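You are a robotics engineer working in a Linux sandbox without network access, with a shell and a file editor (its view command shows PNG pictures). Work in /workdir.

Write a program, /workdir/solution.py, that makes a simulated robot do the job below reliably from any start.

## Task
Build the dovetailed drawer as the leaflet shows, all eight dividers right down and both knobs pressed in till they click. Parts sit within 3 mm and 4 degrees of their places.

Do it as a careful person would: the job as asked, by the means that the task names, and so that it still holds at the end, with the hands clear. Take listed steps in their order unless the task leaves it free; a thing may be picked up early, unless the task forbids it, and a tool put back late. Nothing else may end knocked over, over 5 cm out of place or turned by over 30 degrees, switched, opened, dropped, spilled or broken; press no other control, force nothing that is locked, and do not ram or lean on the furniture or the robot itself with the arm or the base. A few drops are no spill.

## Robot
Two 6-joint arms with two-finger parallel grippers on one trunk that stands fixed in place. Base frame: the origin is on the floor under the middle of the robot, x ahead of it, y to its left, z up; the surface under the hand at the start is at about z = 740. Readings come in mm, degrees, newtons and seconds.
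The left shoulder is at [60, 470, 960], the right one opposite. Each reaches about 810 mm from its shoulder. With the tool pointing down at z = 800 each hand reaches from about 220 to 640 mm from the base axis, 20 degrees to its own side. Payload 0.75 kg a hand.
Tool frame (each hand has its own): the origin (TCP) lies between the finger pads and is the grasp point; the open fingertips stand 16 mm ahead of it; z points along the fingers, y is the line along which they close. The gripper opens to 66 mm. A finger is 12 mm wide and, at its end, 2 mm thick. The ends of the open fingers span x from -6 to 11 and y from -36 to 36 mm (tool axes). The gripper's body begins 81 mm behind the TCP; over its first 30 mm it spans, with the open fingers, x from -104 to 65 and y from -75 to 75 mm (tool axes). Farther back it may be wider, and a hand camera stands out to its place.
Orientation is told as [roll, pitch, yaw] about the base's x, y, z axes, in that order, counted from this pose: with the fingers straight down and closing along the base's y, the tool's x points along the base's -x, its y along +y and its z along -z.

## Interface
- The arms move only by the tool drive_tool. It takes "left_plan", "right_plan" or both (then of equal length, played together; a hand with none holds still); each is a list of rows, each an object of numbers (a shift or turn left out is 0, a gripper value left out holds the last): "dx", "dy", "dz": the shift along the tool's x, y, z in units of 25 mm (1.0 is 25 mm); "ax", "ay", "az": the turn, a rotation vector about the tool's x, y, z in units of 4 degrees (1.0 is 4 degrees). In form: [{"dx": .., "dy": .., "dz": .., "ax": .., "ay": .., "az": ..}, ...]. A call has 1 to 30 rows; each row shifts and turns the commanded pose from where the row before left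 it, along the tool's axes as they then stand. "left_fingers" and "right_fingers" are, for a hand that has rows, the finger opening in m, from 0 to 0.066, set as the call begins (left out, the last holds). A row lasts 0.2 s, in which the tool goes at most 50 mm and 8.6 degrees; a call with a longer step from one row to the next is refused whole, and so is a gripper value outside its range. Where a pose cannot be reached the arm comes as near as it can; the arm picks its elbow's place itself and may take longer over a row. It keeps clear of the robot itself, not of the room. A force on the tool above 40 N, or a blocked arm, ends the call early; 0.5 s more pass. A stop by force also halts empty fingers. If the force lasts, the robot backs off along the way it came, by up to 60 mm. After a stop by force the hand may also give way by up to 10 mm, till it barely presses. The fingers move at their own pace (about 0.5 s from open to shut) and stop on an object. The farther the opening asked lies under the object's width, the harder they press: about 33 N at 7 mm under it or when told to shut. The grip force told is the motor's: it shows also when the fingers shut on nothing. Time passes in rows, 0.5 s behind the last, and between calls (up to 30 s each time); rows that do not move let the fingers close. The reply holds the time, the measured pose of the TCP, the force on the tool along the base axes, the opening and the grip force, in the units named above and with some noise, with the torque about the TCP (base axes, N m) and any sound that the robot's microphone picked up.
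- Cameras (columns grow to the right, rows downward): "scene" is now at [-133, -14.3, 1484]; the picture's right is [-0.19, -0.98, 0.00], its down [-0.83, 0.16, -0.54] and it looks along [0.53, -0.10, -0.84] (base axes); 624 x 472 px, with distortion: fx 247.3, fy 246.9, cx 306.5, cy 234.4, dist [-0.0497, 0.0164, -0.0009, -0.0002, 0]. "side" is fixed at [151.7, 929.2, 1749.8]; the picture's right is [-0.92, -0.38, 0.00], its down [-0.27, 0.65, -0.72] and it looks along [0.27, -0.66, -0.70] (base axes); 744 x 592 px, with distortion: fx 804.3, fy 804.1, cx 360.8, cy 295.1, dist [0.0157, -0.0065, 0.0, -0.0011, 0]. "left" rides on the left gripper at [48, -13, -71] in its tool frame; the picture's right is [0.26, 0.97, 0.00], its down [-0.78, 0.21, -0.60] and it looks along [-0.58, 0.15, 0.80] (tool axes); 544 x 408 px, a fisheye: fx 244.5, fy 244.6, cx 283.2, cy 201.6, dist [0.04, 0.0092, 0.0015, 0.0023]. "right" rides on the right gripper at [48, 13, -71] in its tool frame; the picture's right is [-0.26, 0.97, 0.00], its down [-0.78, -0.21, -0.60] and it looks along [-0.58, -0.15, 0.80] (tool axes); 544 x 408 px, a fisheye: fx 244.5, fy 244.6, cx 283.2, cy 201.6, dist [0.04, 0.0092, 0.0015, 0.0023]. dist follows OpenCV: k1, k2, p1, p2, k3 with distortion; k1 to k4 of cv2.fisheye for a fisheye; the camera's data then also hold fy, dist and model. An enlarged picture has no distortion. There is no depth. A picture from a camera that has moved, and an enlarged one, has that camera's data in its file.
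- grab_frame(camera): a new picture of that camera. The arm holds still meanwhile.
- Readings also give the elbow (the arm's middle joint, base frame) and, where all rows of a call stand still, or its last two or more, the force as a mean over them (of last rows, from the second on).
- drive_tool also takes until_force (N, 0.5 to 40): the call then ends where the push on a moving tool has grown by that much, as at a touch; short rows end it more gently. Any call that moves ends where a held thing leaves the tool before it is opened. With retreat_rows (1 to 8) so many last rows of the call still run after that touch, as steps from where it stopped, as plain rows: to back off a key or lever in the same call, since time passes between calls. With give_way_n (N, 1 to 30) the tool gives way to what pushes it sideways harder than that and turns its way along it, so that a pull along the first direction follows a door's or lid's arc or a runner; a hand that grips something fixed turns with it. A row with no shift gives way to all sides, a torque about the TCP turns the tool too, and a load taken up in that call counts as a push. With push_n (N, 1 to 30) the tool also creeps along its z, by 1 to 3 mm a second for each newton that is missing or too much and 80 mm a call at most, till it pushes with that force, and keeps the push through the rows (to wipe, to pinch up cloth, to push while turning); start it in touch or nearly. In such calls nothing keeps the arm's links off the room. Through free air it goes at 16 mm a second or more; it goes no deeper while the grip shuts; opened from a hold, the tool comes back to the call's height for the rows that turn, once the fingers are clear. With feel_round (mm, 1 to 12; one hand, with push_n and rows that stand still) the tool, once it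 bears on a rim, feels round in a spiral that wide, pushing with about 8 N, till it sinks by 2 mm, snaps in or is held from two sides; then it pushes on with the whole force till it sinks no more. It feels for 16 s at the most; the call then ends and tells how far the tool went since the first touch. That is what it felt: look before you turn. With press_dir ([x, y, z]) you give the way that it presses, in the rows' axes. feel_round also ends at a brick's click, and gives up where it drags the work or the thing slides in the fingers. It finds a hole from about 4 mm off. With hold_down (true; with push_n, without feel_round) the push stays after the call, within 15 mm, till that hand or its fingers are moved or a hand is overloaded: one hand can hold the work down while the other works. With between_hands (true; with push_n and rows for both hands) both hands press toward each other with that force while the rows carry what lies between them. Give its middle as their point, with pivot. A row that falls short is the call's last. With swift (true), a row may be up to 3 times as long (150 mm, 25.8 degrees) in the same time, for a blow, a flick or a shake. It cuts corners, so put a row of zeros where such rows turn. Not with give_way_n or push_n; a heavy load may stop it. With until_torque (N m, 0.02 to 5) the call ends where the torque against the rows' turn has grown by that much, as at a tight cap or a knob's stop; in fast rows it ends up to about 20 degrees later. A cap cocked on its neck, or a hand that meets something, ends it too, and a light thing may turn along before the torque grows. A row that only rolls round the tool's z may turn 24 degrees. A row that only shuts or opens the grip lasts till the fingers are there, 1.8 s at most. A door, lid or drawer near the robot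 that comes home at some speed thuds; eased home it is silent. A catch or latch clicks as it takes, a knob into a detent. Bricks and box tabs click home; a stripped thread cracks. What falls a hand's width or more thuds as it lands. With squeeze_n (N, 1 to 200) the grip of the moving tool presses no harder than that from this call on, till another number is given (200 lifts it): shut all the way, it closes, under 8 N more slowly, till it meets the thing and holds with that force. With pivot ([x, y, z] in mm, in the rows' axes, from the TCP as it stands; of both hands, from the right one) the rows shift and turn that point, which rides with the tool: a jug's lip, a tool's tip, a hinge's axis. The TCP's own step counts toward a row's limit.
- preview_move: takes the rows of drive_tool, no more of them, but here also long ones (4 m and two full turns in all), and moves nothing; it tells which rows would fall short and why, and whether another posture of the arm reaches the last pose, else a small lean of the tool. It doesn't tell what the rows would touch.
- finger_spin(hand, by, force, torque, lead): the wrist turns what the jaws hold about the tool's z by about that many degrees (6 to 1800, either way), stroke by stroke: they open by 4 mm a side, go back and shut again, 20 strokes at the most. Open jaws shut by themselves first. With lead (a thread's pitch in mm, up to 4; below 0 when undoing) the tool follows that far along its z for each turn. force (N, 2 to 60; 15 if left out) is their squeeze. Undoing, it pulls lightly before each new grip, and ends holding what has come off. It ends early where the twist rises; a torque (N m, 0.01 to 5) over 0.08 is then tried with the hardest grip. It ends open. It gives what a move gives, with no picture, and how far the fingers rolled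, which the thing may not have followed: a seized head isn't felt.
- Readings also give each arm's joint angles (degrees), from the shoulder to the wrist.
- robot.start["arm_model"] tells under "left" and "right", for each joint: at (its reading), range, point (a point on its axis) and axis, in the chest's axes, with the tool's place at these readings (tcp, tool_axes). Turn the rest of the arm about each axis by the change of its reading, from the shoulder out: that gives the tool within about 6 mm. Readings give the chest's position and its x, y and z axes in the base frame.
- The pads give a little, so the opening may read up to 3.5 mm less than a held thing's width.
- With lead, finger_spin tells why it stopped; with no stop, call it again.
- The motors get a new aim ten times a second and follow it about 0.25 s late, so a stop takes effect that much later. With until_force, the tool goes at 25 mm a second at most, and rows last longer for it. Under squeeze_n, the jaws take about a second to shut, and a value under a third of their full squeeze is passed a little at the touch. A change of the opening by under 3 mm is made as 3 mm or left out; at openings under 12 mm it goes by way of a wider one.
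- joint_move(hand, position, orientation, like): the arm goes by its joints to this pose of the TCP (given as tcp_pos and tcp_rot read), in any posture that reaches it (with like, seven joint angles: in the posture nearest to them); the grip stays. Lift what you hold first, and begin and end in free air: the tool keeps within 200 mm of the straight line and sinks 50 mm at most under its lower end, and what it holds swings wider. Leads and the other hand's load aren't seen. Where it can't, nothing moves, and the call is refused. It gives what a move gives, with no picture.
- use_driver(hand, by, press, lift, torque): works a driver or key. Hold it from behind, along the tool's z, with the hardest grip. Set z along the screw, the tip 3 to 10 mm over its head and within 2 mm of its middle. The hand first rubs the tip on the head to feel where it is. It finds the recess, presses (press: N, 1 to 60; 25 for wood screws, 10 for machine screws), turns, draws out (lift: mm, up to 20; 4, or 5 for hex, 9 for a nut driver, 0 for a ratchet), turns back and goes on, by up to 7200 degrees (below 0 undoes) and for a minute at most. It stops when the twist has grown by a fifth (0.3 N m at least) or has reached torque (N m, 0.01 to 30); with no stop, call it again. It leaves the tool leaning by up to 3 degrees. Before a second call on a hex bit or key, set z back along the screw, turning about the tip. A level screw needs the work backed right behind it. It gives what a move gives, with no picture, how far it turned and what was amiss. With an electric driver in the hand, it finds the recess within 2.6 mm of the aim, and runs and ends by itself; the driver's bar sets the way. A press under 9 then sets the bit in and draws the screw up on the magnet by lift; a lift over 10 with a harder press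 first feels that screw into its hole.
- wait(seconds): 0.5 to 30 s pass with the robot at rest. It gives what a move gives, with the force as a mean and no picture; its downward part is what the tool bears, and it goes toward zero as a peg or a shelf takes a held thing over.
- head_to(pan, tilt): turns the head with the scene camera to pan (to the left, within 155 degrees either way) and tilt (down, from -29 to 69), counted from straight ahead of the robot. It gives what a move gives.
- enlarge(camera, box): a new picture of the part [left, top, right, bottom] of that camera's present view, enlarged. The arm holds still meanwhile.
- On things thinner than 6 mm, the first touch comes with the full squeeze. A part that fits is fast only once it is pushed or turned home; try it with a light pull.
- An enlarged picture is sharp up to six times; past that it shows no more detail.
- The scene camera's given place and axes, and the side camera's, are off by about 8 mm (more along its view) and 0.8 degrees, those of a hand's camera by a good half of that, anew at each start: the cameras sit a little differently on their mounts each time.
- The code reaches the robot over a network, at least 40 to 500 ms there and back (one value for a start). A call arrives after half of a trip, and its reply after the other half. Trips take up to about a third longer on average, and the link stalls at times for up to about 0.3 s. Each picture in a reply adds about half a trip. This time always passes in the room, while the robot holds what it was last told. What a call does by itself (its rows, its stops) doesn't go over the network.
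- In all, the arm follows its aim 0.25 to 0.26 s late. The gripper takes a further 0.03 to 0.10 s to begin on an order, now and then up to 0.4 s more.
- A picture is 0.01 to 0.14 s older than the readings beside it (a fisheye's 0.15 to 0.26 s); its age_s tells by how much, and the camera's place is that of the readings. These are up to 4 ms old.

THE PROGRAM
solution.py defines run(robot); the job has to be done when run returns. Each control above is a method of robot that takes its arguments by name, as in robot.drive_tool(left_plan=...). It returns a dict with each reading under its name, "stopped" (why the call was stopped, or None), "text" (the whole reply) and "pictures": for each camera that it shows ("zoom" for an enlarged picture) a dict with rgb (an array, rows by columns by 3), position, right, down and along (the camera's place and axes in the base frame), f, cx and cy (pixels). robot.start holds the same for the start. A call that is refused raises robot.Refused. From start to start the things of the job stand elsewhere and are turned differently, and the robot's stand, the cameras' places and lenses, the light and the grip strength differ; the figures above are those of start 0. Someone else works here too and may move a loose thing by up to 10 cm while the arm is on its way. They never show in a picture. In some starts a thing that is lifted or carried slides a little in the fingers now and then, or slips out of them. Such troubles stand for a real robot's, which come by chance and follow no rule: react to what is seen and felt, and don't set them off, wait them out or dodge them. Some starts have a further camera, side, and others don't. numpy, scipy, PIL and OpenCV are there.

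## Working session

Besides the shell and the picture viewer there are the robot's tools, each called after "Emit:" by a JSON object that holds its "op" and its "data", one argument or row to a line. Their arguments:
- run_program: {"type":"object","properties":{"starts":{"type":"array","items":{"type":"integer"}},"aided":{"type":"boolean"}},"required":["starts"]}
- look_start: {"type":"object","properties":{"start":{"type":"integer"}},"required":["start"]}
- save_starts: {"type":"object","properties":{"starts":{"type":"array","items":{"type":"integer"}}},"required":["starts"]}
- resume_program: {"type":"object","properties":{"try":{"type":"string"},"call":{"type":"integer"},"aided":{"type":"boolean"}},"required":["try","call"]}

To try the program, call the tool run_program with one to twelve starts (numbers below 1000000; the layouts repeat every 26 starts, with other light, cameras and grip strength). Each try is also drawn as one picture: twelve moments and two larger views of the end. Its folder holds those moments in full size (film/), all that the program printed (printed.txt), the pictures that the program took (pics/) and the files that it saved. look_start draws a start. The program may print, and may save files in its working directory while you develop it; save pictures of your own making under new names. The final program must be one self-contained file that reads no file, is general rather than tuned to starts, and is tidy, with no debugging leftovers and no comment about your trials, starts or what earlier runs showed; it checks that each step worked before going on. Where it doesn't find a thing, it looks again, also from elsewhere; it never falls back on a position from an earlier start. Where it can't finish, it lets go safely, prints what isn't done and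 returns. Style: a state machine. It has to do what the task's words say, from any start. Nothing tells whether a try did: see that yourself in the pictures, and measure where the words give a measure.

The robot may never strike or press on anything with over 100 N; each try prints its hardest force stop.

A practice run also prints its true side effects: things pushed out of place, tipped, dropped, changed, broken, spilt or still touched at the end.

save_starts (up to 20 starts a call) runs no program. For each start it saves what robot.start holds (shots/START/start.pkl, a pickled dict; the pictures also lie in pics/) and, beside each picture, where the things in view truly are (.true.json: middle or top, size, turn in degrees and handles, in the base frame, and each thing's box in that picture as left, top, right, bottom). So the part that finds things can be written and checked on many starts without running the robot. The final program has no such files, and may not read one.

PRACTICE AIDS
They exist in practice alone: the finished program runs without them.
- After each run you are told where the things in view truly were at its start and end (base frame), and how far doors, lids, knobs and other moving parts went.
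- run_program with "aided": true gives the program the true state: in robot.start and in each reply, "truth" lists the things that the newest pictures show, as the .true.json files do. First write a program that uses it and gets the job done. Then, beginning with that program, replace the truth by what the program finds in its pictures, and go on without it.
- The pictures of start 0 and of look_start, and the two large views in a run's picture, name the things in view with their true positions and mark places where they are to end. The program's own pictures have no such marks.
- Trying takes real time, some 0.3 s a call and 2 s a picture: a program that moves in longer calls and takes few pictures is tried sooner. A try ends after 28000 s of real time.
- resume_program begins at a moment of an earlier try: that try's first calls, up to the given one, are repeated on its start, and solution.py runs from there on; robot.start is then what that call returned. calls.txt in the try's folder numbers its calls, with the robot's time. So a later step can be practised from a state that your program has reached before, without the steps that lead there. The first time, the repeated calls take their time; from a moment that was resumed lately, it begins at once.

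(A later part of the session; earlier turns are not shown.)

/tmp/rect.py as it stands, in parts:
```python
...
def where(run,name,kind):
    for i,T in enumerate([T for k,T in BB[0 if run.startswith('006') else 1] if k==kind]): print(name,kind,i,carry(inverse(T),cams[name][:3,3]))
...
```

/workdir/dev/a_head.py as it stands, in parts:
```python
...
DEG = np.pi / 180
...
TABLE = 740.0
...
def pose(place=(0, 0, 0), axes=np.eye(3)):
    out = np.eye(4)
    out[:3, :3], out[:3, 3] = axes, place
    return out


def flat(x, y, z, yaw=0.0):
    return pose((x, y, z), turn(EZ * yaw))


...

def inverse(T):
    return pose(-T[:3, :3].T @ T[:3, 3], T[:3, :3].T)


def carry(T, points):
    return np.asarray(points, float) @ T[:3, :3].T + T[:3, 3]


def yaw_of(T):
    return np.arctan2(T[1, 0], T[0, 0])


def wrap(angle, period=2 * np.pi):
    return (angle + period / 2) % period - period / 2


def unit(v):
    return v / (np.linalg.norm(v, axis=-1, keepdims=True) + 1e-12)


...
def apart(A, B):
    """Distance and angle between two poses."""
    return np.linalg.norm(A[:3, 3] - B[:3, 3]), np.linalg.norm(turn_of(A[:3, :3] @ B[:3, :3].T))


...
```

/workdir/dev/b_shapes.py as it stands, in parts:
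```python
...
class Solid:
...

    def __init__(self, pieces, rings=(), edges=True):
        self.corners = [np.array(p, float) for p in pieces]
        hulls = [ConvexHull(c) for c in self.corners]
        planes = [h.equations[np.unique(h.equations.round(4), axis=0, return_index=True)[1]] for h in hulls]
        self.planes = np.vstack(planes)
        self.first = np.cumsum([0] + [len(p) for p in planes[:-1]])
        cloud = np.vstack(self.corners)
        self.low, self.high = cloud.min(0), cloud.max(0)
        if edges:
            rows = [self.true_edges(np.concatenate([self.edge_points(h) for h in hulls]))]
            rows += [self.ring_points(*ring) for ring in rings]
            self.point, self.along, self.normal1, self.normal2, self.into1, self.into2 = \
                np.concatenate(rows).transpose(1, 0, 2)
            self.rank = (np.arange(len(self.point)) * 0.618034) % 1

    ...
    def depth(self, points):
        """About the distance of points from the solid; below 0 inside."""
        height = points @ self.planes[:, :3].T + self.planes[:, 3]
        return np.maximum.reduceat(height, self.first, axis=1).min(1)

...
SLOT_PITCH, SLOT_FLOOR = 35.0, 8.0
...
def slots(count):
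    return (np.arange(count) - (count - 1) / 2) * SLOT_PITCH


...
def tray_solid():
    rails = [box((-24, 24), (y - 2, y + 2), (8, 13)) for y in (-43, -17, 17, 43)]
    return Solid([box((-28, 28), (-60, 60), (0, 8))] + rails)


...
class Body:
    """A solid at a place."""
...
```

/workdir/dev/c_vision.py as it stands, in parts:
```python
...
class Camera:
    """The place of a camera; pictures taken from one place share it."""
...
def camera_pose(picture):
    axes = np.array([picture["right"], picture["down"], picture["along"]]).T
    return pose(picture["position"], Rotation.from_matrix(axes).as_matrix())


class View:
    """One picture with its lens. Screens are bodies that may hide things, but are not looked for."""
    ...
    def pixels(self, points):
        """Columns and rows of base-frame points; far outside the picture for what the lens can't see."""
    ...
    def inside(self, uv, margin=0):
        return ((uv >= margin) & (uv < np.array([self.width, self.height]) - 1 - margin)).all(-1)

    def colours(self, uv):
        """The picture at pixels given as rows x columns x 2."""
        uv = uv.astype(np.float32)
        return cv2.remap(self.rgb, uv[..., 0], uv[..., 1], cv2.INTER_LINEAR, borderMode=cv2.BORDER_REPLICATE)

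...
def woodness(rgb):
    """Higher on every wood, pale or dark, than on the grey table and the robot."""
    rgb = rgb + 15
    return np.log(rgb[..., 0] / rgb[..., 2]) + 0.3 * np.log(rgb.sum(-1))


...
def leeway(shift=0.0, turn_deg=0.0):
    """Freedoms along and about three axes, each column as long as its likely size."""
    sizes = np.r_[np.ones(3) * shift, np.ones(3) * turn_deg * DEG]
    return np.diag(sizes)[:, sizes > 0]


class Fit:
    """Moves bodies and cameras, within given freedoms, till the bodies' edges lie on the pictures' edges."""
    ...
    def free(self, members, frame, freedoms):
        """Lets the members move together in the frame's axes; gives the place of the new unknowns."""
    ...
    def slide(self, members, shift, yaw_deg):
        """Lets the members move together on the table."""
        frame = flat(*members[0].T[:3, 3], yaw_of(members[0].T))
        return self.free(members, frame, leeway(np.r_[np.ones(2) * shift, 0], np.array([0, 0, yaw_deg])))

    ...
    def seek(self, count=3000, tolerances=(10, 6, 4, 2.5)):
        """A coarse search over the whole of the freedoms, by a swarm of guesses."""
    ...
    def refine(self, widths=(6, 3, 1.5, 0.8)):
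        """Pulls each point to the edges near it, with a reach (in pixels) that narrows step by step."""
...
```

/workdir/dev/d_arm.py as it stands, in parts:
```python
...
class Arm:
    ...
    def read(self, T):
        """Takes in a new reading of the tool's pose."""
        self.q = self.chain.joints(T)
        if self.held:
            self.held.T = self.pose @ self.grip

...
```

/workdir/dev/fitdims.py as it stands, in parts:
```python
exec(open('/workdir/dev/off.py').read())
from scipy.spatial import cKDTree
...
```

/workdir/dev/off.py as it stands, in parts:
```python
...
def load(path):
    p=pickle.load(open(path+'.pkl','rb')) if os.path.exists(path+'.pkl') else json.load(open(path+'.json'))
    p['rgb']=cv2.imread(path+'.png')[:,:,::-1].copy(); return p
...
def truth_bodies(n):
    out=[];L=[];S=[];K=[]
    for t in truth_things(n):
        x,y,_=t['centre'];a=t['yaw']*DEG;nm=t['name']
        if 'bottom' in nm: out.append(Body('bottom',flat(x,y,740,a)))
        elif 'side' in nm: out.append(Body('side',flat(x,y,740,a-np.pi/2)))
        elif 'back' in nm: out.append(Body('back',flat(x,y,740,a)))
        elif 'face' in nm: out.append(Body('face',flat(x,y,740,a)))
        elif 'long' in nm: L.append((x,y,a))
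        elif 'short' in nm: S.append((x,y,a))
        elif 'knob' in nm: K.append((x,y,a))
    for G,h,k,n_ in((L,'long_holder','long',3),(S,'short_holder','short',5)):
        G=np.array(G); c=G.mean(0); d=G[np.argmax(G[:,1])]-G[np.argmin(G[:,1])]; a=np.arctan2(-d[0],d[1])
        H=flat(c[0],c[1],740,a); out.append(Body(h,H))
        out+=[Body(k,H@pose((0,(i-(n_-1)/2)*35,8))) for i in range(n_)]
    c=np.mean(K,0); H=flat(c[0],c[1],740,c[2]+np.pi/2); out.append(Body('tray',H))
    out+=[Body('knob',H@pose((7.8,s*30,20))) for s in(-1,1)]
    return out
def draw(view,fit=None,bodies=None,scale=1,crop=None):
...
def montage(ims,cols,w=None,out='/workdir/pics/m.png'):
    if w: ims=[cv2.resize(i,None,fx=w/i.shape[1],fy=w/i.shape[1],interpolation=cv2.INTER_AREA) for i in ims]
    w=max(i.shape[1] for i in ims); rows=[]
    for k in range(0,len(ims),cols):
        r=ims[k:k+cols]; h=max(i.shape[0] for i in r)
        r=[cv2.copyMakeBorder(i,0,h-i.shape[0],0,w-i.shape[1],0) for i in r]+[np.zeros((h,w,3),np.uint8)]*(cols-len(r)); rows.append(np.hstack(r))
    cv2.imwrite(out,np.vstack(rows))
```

View /workdir/pics/m.png

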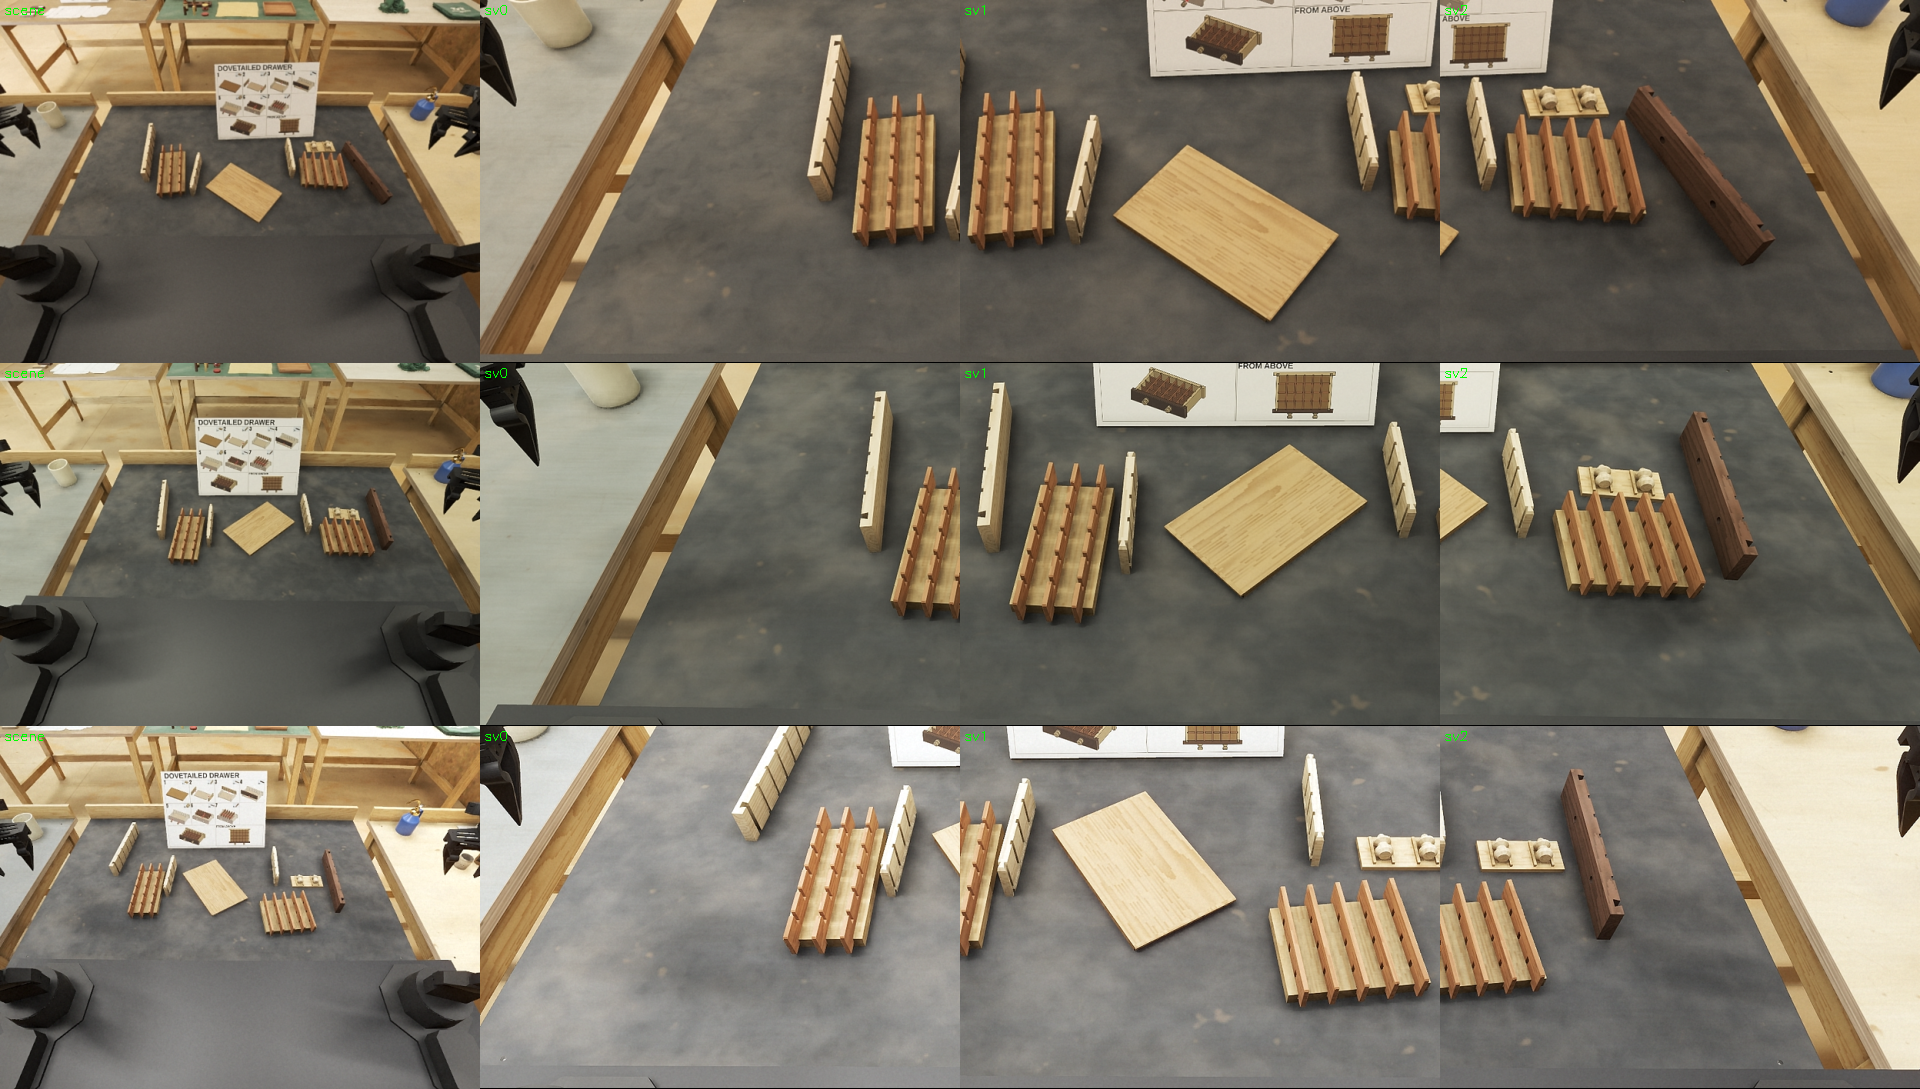

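```bash
cd /workdir/dev; cat > e_find.py <<'E'


# ---------------------------------------------------------------- searching the table

class TopView:
    """Pictures laid flat on planes over the table, in which the outlines of top faces are searched."""

    CELL, WAYS, RIM = 2.0, 12, 75

    def __init__(self, views, low, high):
        self.views, self.low = views, np.array(low, float)
        self.size = np.ceil((np.array(high) - low) / self.CELL).astype(int)
        cells = np.mgrid[-self.RIM:self.size[0] + self.RIM, -self.RIM:self.size[1] + self.RIM]
        self.grid, self.layers = cells.transpose(1, 2, 0) * self.CELL + low, {}

    def layer(self, z):
        """How clear an edge of wood is at each cell, for each way that it may face."""
        if z not in self.layers:
            shape = self.grid.shape[:2]
            points = np.c_[self.grid.reshape(-1, 2), np.full(shape[0] * shape[1], z)]
            layer = np.zeros((self.WAYS,) + shape, np.uint8)
            for view in self.views:
                uv = view.pixels(points).reshape(*shape, 2)
                rgb, seen = view.colours(uv), view.inside(uv, 4)
                if not seen.any():
                    continue
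                warmth = cv2.blur(np.log((rgb[..., 0] + 15) / (rgb[..., 2] + 15)), (2, 2))
                wood = cv2.dilate(warmth, np.ones((3, 3))) > np.percentile(warmth[seen], 25) + 0.12
                gx, gy = (cv2.Sobel(rgb, cv2.CV_32F, i, 1 - i) / 4 for i in (0, 1))
                xx, xy, yy = (gx * gx).sum(2), (gx * gy).sum(2), (gy * gy).sum(2)
                contrast = (xx + yy) / (np.linalg.norm(rgb, axis=2) + 60) ** 2
                strength = 255 * contrast / (contrast + 0.12 ** 2) * (wood & seen)
                for k in range(self.WAYS):
                    c, s = np.float32(np.cos(k * np.pi / self.WAYS)), np.float32(np.sin(k * np.pi / self.WAYS))
                    share = (c * c * xx + 2 * c * s * xy + s * s * yy) / (xx + yy + 1e-3)
                    layer[k] = np.maximum(layer[k], (strength * share ** 4).astype(np.uint8))
            self.layers[z] = layer
        return self.layers[z]

    @staticmethod
    def outline(members):
        """Points on the rims of the members' top faces, in the first one's frame, and the ways that they face."""
        points, ways = [], []
        for body in members:
            solid, T = body.solid, inverse(members[0].T) @ body.T
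            n1, n2 = solid.normal1 @ T[:3, :3].T, solid.normal2 @ T[:3, :3].T
            top = (np.maximum(n1[:, 2], n2[:, 2]) > 0.999) & (np.minimum(n1[:, 2], n2[:, 2]) < 0.8)
            rim = carry(T, solid.point[top])
            levels, level, counts = np.unique(rim[:, 2].round(), return_inverse=True, return_counts=True)
            keep = (counts[level] > 100) & (body.kind != "knob")
            points.append(np.c_[rim[keep, :2], levels[level][keep]])
            ways.append(np.arctan2(*(n1 + n2)[top][keep, 1::-1].T))
        points, ways = np.vstack(points), np.concatenate(ways)
        pick = np.argsort((np.arange(len(points)) * 0.618034) % 1)[:60 + 15 * len(members)]
        return points[pick], ways[pick]

    def search(self, members, count):
        """The likeliest poses of the first member; they may be half a turn off."""
        points, ways = self.outline(members)
        height = members[0].T[2, 3]
        best, best_yaw = np.zeros(self.size, np.uint16), np.zeros(self.size)
        layers = [self.layer(round(height + z)) for z in points[:, 2]]
        for yaw in np.arange(0, np.pi, 1.2 * self.CELL / np.abs(points[:, :2]).max()):
            cells = np.round(carry(flat(0, 0, 0, yaw), points)[:, :2] / self.CELL).astype(int) + self.RIM
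            score = np.zeros(self.size, np.uint16)
            for layer, (i, j), way in zip(layers, cells, np.round((ways + yaw) / np.pi * self.WAYS).astype(int)):
                score += layer[way % self.WAYS, i:i + self.size[0], j:j + self.size[1]]
            best_yaw[score > best] = yaw
            best = np.maximum(best, score)
        peaks = np.argwhere(best == cv2.dilate(best, np.ones((11, 11))))
        peaks = peaks[np.argsort(-best[tuple(peaks.T)].astype(int))[:count]]
        return [flat(*(self.low + peak * self.CELL), height, best_yaw[tuple(peak)]) for peak in peaks]


def put(members, T):
    """Moves bodies together, the first one to this pose."""
    motion = T @ inverse(members[0].T)
    for body in members:
        body.T = motion @ body.T


def overlap(body, others):
    """Whether the body reaches into any of the others."""
    points = carry(body.T, body.solid.point[::3])
    return any(other.solid.depth(carry(inverse(other.T), points)).min() < -2 for other in others)


def find(top, members, others, count=6):
    """Puts the members where the pictures bear them out best, clear of the others; gives the support."""
    best, best_pose = 0.0, members[0].T
    for guess in top.search(members, count):
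        for flip in (0, np.pi):
            put(members, guess @ flat(0, 0, 0, flip))
            if overlap(members[0], others):
                continue
            fit = Fit(top.views, members, others)
            fit.slide(members, 5, 3)
            support, points = fit.refine((3, 1.5, 1)).support()
            support *= points / (points + 30)
            if support > best:
                best, best_pose = support, members[0].T
    put(members, best_pose)
    return best
E
cat > /tmp/f1.py <<'E'
exec(open('/workdir/dev/off.py').read())
def kit():
    B=lambda k,T=flat(0,0,TABLE): Body(k,T)
    H=flat(0,0,TABLE)
    return [[B('short_holder')]+[B('short',H@pose((0,y,SLOT_FLOOR))) for y in slots(5)],
            [B('long_holder')]+[B('long',H@pose((0,y,SLOT_FLOOR))) for y in slots(3)],
            [B('bottom')],[B('back')],[B('face')],[B('side')],[B('side')],[B('tray')]+[B('knob',H@pose((7.8,y,20))) for y in(-30,30)]]
ims=[]
for n in map(int,sys.argv[1:]):
    t=time.time()
    ps=[load(f'/workdir/runs/012_start{n}/sv{i}') for i in range(3)]; cam=Camera(camera_pose(ps[0])); views=[View(p,cam) for p in ps]
    top=TopView(views,(250,-640),(800,640)); found=[]; out=[]
    for m in kit():
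        s=find(top,m,found); found+=m; out.append((m[0],s))
    t1=time.time()-t
    fit=Fit(views,found); fit.free([cam],cam.T,leeway(8,0.8))
    for b,_ in out:
        i=found.index(b); k={'short_holder':6,'long_holder':4,'tray':3}.get(b.kind,1); fit.slide(found[i:i+k],30,4)
    fit.refine((3,2,1,.8))
    tb=truth_bodies(n); print('start',n,'%.1f s'%t1,'%.1f'%(time.time()-t),fit.value[:6])
    for b,s in out:
        c=min([x for x in tb if x.kind==b.kind],key=lambda x:apart(x.T,b.T)[0])
        print('  %-13s %.2f -> %.2f %4d'%(b.kind,s,*fit.support(b)),b.T[:2,3]-c.T[:2,3],'%.1f'%(wrap(yaw_of(b.T)-yaw_of(c.T))/DEG))
    ims+=[draw(v,fit) for v in views]
montage(ims[:9],3)
E
python /tmp/f1.py 27 34 45
```

```text
start 27 6.1 s 6.5 [-0.22 -0.60  0.53 -1.06  0.29 -0.23]
  short_holder  0.64 -> 0.76  391 [ 3.88  1.76] 0.1
  long_holder   0.55 -> 0.63  301 [ 0.15  2.00] 0.1
  bottom        0.47 -> 0.80  313 [ 1.59  1.80] 0.2
  back          0.34 -> 0.27  662 [-132.66 -155.56] 3.3
  face          0.26 -> 0.30  344 [ -23.62 1084.15] 164.3
  side          0.69 -> 0.80  336 [ 0.98  2.10] 0.6
  side          0.70 -> 0.81  336 [ 0.98  2.10] 0.6
  tray          0.57 -> 0.71  168 [ 3.86  2.64] 0.3
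start 34 6.3 s 6.6 [-0.04 -0.40  0.44 -0.68  0.06 -0.07]
  short_holder  0.68 -> 0.81  250 [  0.28 -13.14] -1.0
  long_holder   0.61 -> 0.76  413 [  8.04 -12.03] 179.3
  bottom        0.47 -> 0.79  314 [  4.68 -13.21] 179.4
  back          0.81 -> 0.90  376 [ 10.29 -13.54] -1.3
  face          0.71 -> 0.75  530 [  44.24  830.33] -170.2
  side          0.69 -> 0.82  219 [  7.51 -12.13] 178.8
  side          0.69 -> 0.82  219 [  7.56 -12.13] 178.8
  tray          0.56 -> 0.78  107 [ -0.61 -14.77] -1.3
start 45 5.6 s 5.9 [-0.12 -0.22  1.55 -1.01  0.40 -0.53]
  short_holder  0.54 -> 0.83  476 [12.42 -7.27] -0.1
  long_holder   0.51 -> 0.74  202 [11.07 -6.65] -179.4
  bottom        0.40 -> 0.76  286 [12.41 -6.31] 0.5
  back          0.31 -> 0.36  334 [  -72.30 -1076.94] -174.8
  face          0.59 -> 0.79  284 [12.76 -6.44] 0.5
  side          0.42 -> 0.44  464 [-89.24  12.02] -176.6
  side          0.34 -> 0.37  210 [-26.83   4.45] -179.9
  tray          0.57 -> 0.74  249 [12.47 -6.68] 0.3
```

```bash
cd /workdir/dev; cat > /tmp/f2.py <<'E'
exec(open('/tmp/f1.py').read().split('ims=[]')[0])
n=int(sys.argv[1])
ps=[load(f'/workdir/runs/012_start{n}/sv{i}') for i in range(3)]; cam=Camera(camera_pose(ps[0])); views=[View(p,cam) for p in ps]
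top=TopView(views,(250,-640),(800,640)); tb=truth_bodies(n)
for m in kit()[3:6]:
    print(m[0].kind,[(b.T[:2,3].round(),round(yaw_of(b.T)/DEG)) for b in tb if b.kind==m[0].kind])
    for g in top.search(m,10):
        o=[]
        for flip in(0,np.pi):
            put(m,g@flat(0,0,0,flip)); fit=Fit(views,m); fit.slide(m,5,3); o.append(fit.refine((3,1.5,1)).support())
        print('  ',g[:2,3],round(yaw_of(g)/DEG),np.array(o).ravel())
L=top.layer(796); im=cv2.cvtColor(L.max(0)[::-1,::-1],cv2.COLOR_GRAY2BGR); cv2.imwrite('/workdir/pics/m.png',cv2.resize(im,None,fx=2,fy=2))
E
python /tmp/f2.py 45
```

```text
back [(array([ 722.00,  470.00]), 175)]
   [ 352.00 -612.00] 0 [   0.32  410.00    0.23  357.00]
   [ 678.00 -616.00] 0 [   0.34  321.00    0.27  248.00]
   [ 512.00 -614.00] 0 [   0.33  366.00    0.22  297.00]
   [ 596.00 -614.00] 180 [   0.23  271.00    0.31  342.00]
   [ 662.00 -616.00] 0 [   0.32  324.00    0.34  255.00]
   [ 574.00 -614.00] 180 [   0.20  278.00    0.32  346.00]
   [ 576.00 -378.00] 178 [   0.55  263.00    0.40  315.00]
   [ 380.00 -612.00] 180 [   0.24  353.00    0.33  411.00]
   [ 410.00 -612.00] 180 [   0.22  340.00    0.33  398.00]
   [ 398.00 -612.00] 180 [   0.21  344.00    0.32  404.00]
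face [(array([ 548.00, -367.00]), 178)]
   [ 578.00 -378.00] 178 [   0.65  274.00    0.46  310.00]
   [ 678.00 -616.00] 180 [   0.26  273.00    0.40  321.00]
   [ 374.00 -612.00] 180 [   0.43  371.00    0.40  409.00]
   [ 354.00 -612.00] 180 [   0.45  371.00    0.41  405.00]
   [ 662.00 -616.00] 180 [   0.34  274.00    0.40  322.00]
   [ 576.00 -614.00] 180 [   0.43  296.00    0.38  342.00]
   [ 592.00 -614.00] 180 [   0.25  293.00    0.39  336.00]
   [ 548.00 -614.00] 180 [   0.43  307.00    0.38  349.00]
   [ 522.00 -614.00] 180 [   0.43  315.00    0.37  357.00]
   [ 510.00 -614.00] 180 [   0.42  320.00    0.38  364.00]
side [(array([ 561.00,  253.00]), 178), (array([ 618.00, -152.00]), -1)]
   [ 496.00  276.00] 2 [   0.37  447.00    0.20  515.00]
   [ 618.00 -146.00] 179 [   0.38  205.00    0.28  231.00]
   [ 598.00 -146.00] 179 [   0.38  210.00    0.27  234.00]
   [ 654.00 -618.00] 0 [   0.30  238.00    0.24  207.00]
   [ 702.00 -618.00] 0 [   0.34  233.00    0.25  200.00]
   [ 668.00 -618.00] 0 [   0.33  237.00    0.24  202.00]
   [ 634.00 -618.00] 0 [   0.31  245.00    0.26  209.00]
   [ 622.00 -618.00] 0 [   0.30  249.00    0.27  212.00]
   [ 496.00 -616.00] 0 [   0.31  284.00    0.23  237.00]
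   [ 464.00 -616.00] 0 [   0.32  291.00    0.29  242.00]
```

View /workdir/pics/m.png

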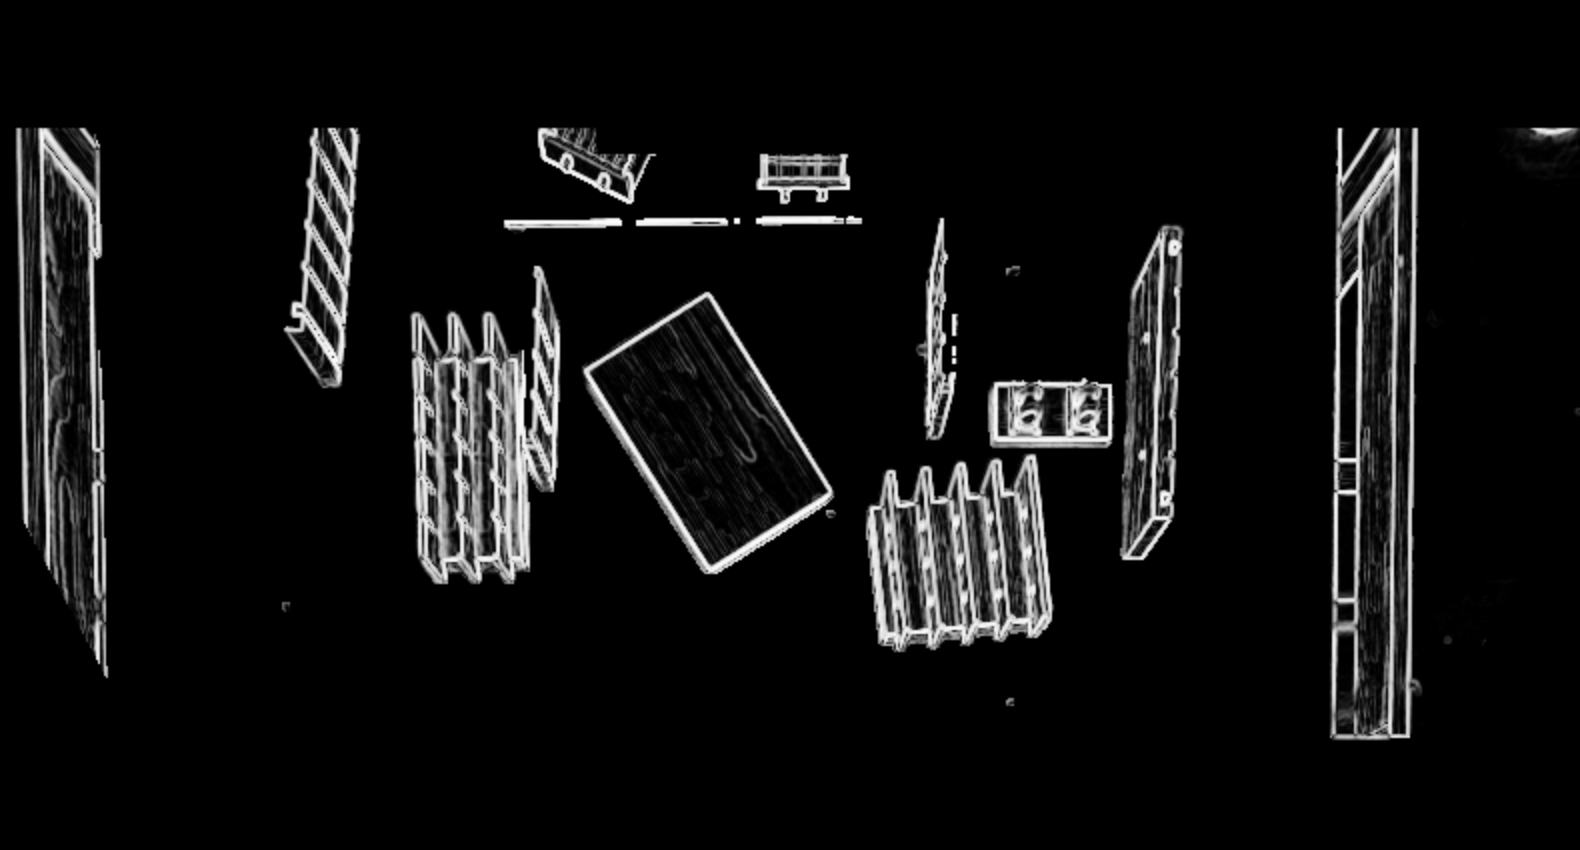

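```bash
cd /workdir/dev; cat > e_find.py <<'E'


# ---------------------------------------------------------------- searching the table

class TopView:
    """Pictures laid flat on planes over the table, in which the outlines of upright boxes are searched."""

    CELL, WAYS, RIM = 2.0, 24, 75

    def __init__(self, views, low, high):
        self.views, self.low = views, np.array(low, float)
        self.size = np.ceil((np.array(high) - low) / self.CELL).astype(int)
        cells = np.mgrid[-self.RIM:self.size[0] + self.RIM, -self.RIM:self.size[1] + self.RIM]
        self.grid, self.planes = cells.transpose(1, 2, 0) * self.CELL + low, {}
        angles = np.arange(self.WAYS) * 2 * np.pi / self.WAYS
        self.normals = np.c_[np.cos(angles), np.sin(angles)].astype(np.float32)
        self.turned_away = np.moveaxis((self.grid - views[0].camera.T[:2, 3]) @ self.normals.T > 0, 2, 0)

    def plane(self, z):
        """How clearly wood ends at each cell, for each way that its edge may face."""
        if z not in self.planes:
            shape = self.grid.shape[:2]
            points = np.c_[self.grid.reshape(-1, 2), np.full(shape[0] * shape[1], z)]
            rgb, margin = np.zeros(shape + (3,), np.float32), np.zeros(shape)
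            for view in self.views:
                uv = view.pixels(points).reshape(*shape, 2)
                room = np.minimum(uv, np.array([view.width, view.height]) - uv).min(2)
                rgb[room > margin] = view.colours(uv)[room > margin]
                margin = np.maximum(margin, room)
            warmth = cv2.blur(np.log((rgb[..., 0] + 15) / (rgb[..., 2] + 15)), (3, 3))
            table = np.percentile(warmth[margin > 0], 25) if margin.any() else 0
            wood = np.clip((warmth - np.float32(table) - 0.05) / 0.15, 0, 1)
            light = np.log(rgb.sum(2) + 60)
            out = np.zeros((self.WAYS,) + shape, np.float32)
            for weight, feature, size in ((170, woodness(rgb), 0.1), (85, light, 0.06)):
                slope = np.stack([cv2.Sobel(feature, cv2.CV_32F, i, 1 - i) / -4 for i in (0, 1)], axis=2)
                strength = (slope ** 2).sum(2)
                along = np.moveaxis(unit(slope) @ self.normals.T, 2, 0)
                share = along * along if feature is light else np.maximum(along, 0) ** 2
                out += weight * strength / (strength + size ** 2) * (share * share) ** 2
            self.planes[z] = (out * cv2.dilate(wood, np.ones((3, 3))) * (margin > 4)).astype(np.uint8)
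        return self.planes[z]

    def search(self, members, count):
        """The likeliest poses of the first member; they may be half a turn off."""
        samples, layers = [], {}
        for body in members:
            if body.kind == "knob":
                continue
            (length, width), T = body.solid.high[:2], inverse(members[0].T) @ body.T
            foot, top = round(body.T[2, 3]), round(body.T[2, 3] + body.solid.top)
            if (foot, top) not in layers:
                layers[foot, top] = np.where(self.turned_away, self.plane(top), self.plane(foot))
            for k in range(4):
                out, along = (length, width) if k % 2 == 0 else (width, length)
                side = T @ flat(0, 0, 0, k * np.pi / 2)
                for s in np.linspace(-0.9, 0.9, 4 + int(along / 3 / len(members) ** 0.7 / 2)):
                    samples.append((layers[foot, top], carry(side, (out, s * along, 0)), yaw_of(side)))
        maps, points, ways = zip(*samples)
        best, best_yaw = np.zeros(self.size, np.uint16), np.zeros(self.size)
        for yaw in np.arange(0, np.pi, 1.2 * self.CELL / np.abs(points).max()):
            cells = np.round(carry(flat(0, 0, 0, yaw), points)[:, :2] / self.CELL).astype(int) + self.RIM
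            facings = np.round((np.array(ways) + yaw) / (2 * np.pi) * self.WAYS).astype(int) % self.WAYS
            score = np.zeros(self.size, np.uint16)
            for layer, (i, j), facing in zip(maps, cells, facings):
                score += layer[facing, i:i + self.size[0], j:j + self.size[1]]
            best_yaw[score > best] = yaw
            best = np.maximum(best, score)
        peaks = np.argwhere(best == cv2.dilate(best, np.ones((11, 11))))
        peaks = peaks[np.argsort(-best[tuple(peaks.T)].astype(int))[:count]]
        return [flat(*(self.low + peak * self.CELL), members[0].T[2, 3], best_yaw[tuple(peak)]) for peak in peaks]


def put(members, T):
    """Moves bodies together, the first one to this pose."""
    motion = T @ inverse(members[0].T)
    for body in members:
        body.T = motion @ body.T


def overlap(body, others):
    """Whether the body reaches into any of the others."""
    low, high = body.solid.low + 3, body.solid.high - 3
    points = carry(body.T, np.stack(np.meshgrid(*np.linspace(low, high, 9).T), -1).reshape(-1, 3))
    return any(other.solid.depth(carry(inverse(other.T), points)).min() < 0 for other in others)


def find(top, members, others, count=5):
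    """Puts the members where the pictures bear them out best, clear of the others; gives the support."""
    best, best_pose, tried = 0.0, members[0].T, 0
    for guess in top.search(members, 60):
        put(members, guess)
        if overlap(members[0], others):
            continue
        for flip in (0, np.pi):
            put(members, guess @ flat(0, 0, 0, flip))
            fit = Fit(top.views, members, others)
            fit.slide(members, 6, 2)
            support, points = fit.seek(600, (5, 3, 2)).refine((2, 1.5, 1)).support()
            support *= points / (points + 30)
            if support > best:
                best, best_pose = support, members[0].T
        tried += 1
        if tried == count:
            break
    put(members, best_pose)
    return best
E
python - <<'E'
import re
s=open('/workdir/dev/b_shapes.py').read()
s=s.replace("def __init__(self, pieces, rings=(), edges=True):","def __init__(self, pieces, rings=(), edges=True, top=None):")
s=s.replace("        self.low, self.high = cloud.min(0), cloud.max(0)\n","        self.low, self.high = cloud.min(0), cloud.max(0)\n        self.top = top or self.high[2]\n")
s=s.replace("(0, 8))] + rails)","(0, 8))] + rails, top=8)")
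open('/workdir/dev/b_shapes.py','w').write(s)
s=open('/tmp/f1.py').read()
s=s.replace("        s=find(top,m,found);","        s=find(top,m,found);").replace("[B('back')],[B('face')]","[B('face')],[B('back')]").replace("if x.kind==b.kind]","if x.kind==b.kind or {x.kind,b.kind}=={'back','face'}]").replace("b.kind,s,*fit","b.kind+('!' if c.kind!=b.kind else ''),s,*fit")
open('/tmp/f1.py','w').write(s)
E
python /tmp/f1.py 27 45 29 30 32 47 50 51
```

```text
start 27 7.6 s 8.0 [-0.09 -0.69  0.47 -1.13  0.20 -0.36]
  short_holder  0.65 -> 0.75  302 [ 4.49  1.80] 0.2
  long_holder   0.55 -> 0.66  555 [-0.50  2.29] 0.2
  bottom        0.47 -> 0.80  312 [ 1.48  1.75] 0.3
  face          0.61 -> 0.71  342 [ 6.20  1.40] 0.8
  back          0.68 -> 0.86  320 [-2.32  3.28] 0.0
  side          0.69 -> 0.81  337 [ 0.51  2.29] 0.7
  side          0.67 -> 0.78  493 [ 2.87  2.89] 0.5
  tray          0.55 -> 0.07  259 [ 0.61  0.52] 81.7
start 45 7.6 s 8.0 [-0.03 -0.14  1.35 -1.08  0.38 -0.53]
  short_holder  0.54 -> 0.83  476 [10.49 -7.85] -0.1
  long_holder   0.51 -> 0.80  382 [ 9.21 -6.92] -179.4
  bottom        0.38 -> 0.73  292 [10.43 -6.79] -179.6
  face          0.59 -> 0.79  284 [10.82 -7.00] 0.5
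  back!         0.37 -> 0.40  361 [-176.36 -228.09] 2.3
  side          0.30 -> 0.36  238 [  44.62 -439.95] 1.2
  side          0.62 -> 0.79  219 [10.47 -7.01] -179.5Traceback (most recent call last):
  File "/tmp/f1.py", line 22, in <module>
    c=min([x for x in tb if x.kind==b.kind or {x.kind,b.kind}=={'back','face'}],key=lambda x:apart(x.T,b.T)[0])
  File "/tmp/f1.py", line 22, in <lambda>
    c=min([x for x in tb if x.kind==b.kind or {x.kind,b.kind}=={'back','face'}],key=lambda x:apart(x.T,b.T)[0])
                                                                                             ~~~~~^^^^^^^^^
  File "/workdir/dev/a_head.py", line 73, in apart
    return np.linalg.norm(A[:3, 3] - B[:3, 3]), np.linalg.norm(turn_of(A[:3, :3] @ B[:3, :3].T))
                                                               ~~~~~~~^^^^^^^^^^^^^^^^^^^^^^^^^
  File "/workdir/dev/a_head.py", line 26, in turn_of
    return Rotation.from_matrix(matrix[:3, :3]).as_rotvec()
           ~~~~~~~~~~~~~~~~~~~~^^^^^^^^^^^^^^^^
  File "scipy/spatial/transform/_rotation.pyx", line 1143, in scipy.spatial.transform._rotation.Rotation.from_matrix
ValueError: Non-positive determinant (left-handed or null coordinate frame) in rotation matrix 0: [[ 0.00  0.00  0.00]
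 [ 0.00  0.00  0.00]
 [ 0.00  0.00  0.00]].
```

```bash
cd /workdir/dev; python - <<'E'
s=open('a_head.py').read()
s=s.replace("""def inverse(T):
    return pose(-T[:3, :3].T @ T[:3, 3], T[:3, :3].T)
""","""def inverse(T):
    return np.linalg.inv(T)
""")
open('a_head.py','w').write(s)
E
python /tmp/f1.py 45 29 30 32 47 50 51 34
```

```text
start 45 7.6 s 8.0 [-0.03 -0.21  1.40 -1.07  0.39 -0.54]
  short_holder  0.54 -> 0.83  476 [11.35 -7.96] -0.1
  long_holder   0.51 -> 0.80  382 [ 9.99 -6.96] -179.4
  bottom        0.38 -> 0.74  292 [11.26 -6.85] -179.6
  face          0.59 -> 0.79  284 [11.76 -7.13] 0.5
  back!         0.37 -> 0.40  361 [-175.53 -228.30] 2.3
  side          0.30 -> 0.36  237 [  45.39 -440.16] 1.2
  side          0.62 -> 0.79  219 [11.36 -7.08] -179.5
  tray          0.58 -> 0.74  250 [11.40 -7.32] 0.3
start 29 7.8 s 8.1 [ 0.40 -0.67 -1.53  0.00 -0.58  0.71]
  short_holder  0.67 -> 0.81  403 [  2.22 -19.88] -0.9
  long_holder   0.54 -> 0.79  458 [ 11.59 -20.56] 178.7
  bottom        0.48 -> 0.80  268 [  7.08 -19.55] -1.0
  face          0.61 -> 0.78  318 [  0.01 -21.16] -0.6
  back          0.39 -> 0.46  362 [-211.57  179.91] -127.8
  side          0.73 -> 0.80  465 [  9.75 -21.05] -0.5
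  side          0.72 -> 0.81  511 [  4.28 -19.98] -0.9
  tray          0.61 -> 0.72  178 [  1.57 -21.56] -1.3
start 30 8.3 s 8.7 [-0.05  0.22  1.06 -0.24  0.00 -0.01]
  short_holder  0.61 -> 0.83  408 [-3.19 12.83] 0.8
  long_holder   0.65 -> 0.84  445 [-9.19 15.00] -179.7
  bottom        0.34 -> 0.76  248 [-6.12 12.28] -179.4
  face!         0.73 -> 0.77  348 [-10.41  17.01] 0.1
  back          0.79 -> 0.89  329 [-10.93  16.63] 0.1
  side          0.73 -> 0.84  309 [-7.90 13.65] 0.8
  side          0.72 -> 0.80  565 [-4.90 11.93] 1.0
  tray          0.62 -> 0.79  227 [-4.27 14.39] 1.0
start 32 8.3 s 8.7 [-0.15 -0.27 -1.29  0.23  0.11 -0.11]
  short_holder  0.59 -> 0.73  455 [ 4.23  0.06] -0.8
  long_holder   0.60 -> 0.83  265 [ 10.97   0.45] 179.9
  bottom        0.47 -> 0.79  313 [ 7.56  0.87] -0.1
  face          0.59 -> 0.75  237 [ 2.68 -1.93] -0.6
  back!         0.36 -> 0.47  300 [-142.03 -197.20] 13.6
  side          0.68 -> 0.76  513 [ 9.33  0.19] -0.6
  side          0.68 -> 0.78  250 [ 5.52 -0.06] -0.9
  tray          0.59 -> 0.76  219 [ 3.64 -2.69] -0.8
start 47 8.0 s 8.4 [ 0.03 -0.85 -1.06 -0.50 -0.13  0.10]
  short_holder  0.67 -> 0.74  444 [-3.43  0.40] -0.0
  long_holder   0.68 -> 0.80  364 [-2.33  1.45] -0.0
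  bottom        0.70 -> 0.78  273 [-2.87  0.55] -179.6
  face          0.66 -> 0.75  314 [-3.59  0.95] -0.5
  back!         0.35 -> 0.41  360 [-104.94 -243.90] 0.1
  side          0.26 -> 0.27  233 [ 101.61 -474.44] 0.5
  side          0.71 -> 0.75  492 [-2.80  1.35] 0.0
  tray          0.59 -> 0.68  236 [-3.63  1.03] -0.5
start 50 8.3 s 8.6 [-0.04  0.00  1.26 -0.60  0.07 -0.05]
  short_holder  0.57 -> 0.73  490 [-0.30  1.47] -0.1
  long_holder   0.59 -> 0.78  213 [-0.13  3.61] 0.1
  bottom        0.48 -> 0.72  358 [ 0.03  2.86] 179.6
  face          0.41 -> 0.45  381 [-284.54 -224.26] 10.3
  back!         0.61 -> 0.72  475 [-0.58  2.62] 0.5
  side          0.70 -> 0.81  277 [ 0.24  2.41] -179.3
  side          0.63 -> 0.75  323 [-0.02  3.18] 179.5
  tray          0.50 -> 0.71  123 [-0.70  1.64] 0.2
start 51 8.3 s 8.7 [-0.24  0.25  0.01  0.21  0.31 -0.34]
  short_holder  0.75 -> 0.82  481 [-4.06  3.15] -0.2
  long_holder   0.73 -> 0.84  366 [-2.48  4.61] -0.8
  bottom        0.62 -> 0.71  272 [-2.89  4.13] -0.5
  face          0.71 -> 0.80  302 [-4.66  2.58] -0.5
  back!         0.34 -> 0.37  359 [-209.12 -179.48] -11.8
  side          0.31 -> 0.34  235 [  95.93 -430.25] -3.4
  side          0.72 -> 0.76  509 [-2.39  4.25] -0.1
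  tray          0.62 -> 0.75  282 [-4.30  2.52] -0.4
start 34 7.9 s 8.2 [ 0.05 -0.45  0.35 -0.74  0.02 -0.07]
  short_holder  0.68 -> 0.81  250 [ -0.21 -13.37] -1.0
  long_holder   0.60 -> 0.76  413 [  7.53 -12.08] 179.3
  bottom        0.47 -> 0.79  314 [  4.13 -13.35] 179.4
  face          0.63 -> 0.76  289 [ -1.79 -14.39] -1.0
  back          0.45 -> 0.47  359 [-222.44  266.20] -7.8
  side          0.71 -> 0.79  481 [  1.39 -13.63] -1.0
  side          0.69 -> 0.83  219 [  7.01 -12.21] 178.8
  tray          0.57 -> 0.78  107 [ -1.23 -14.83] -1.3
```

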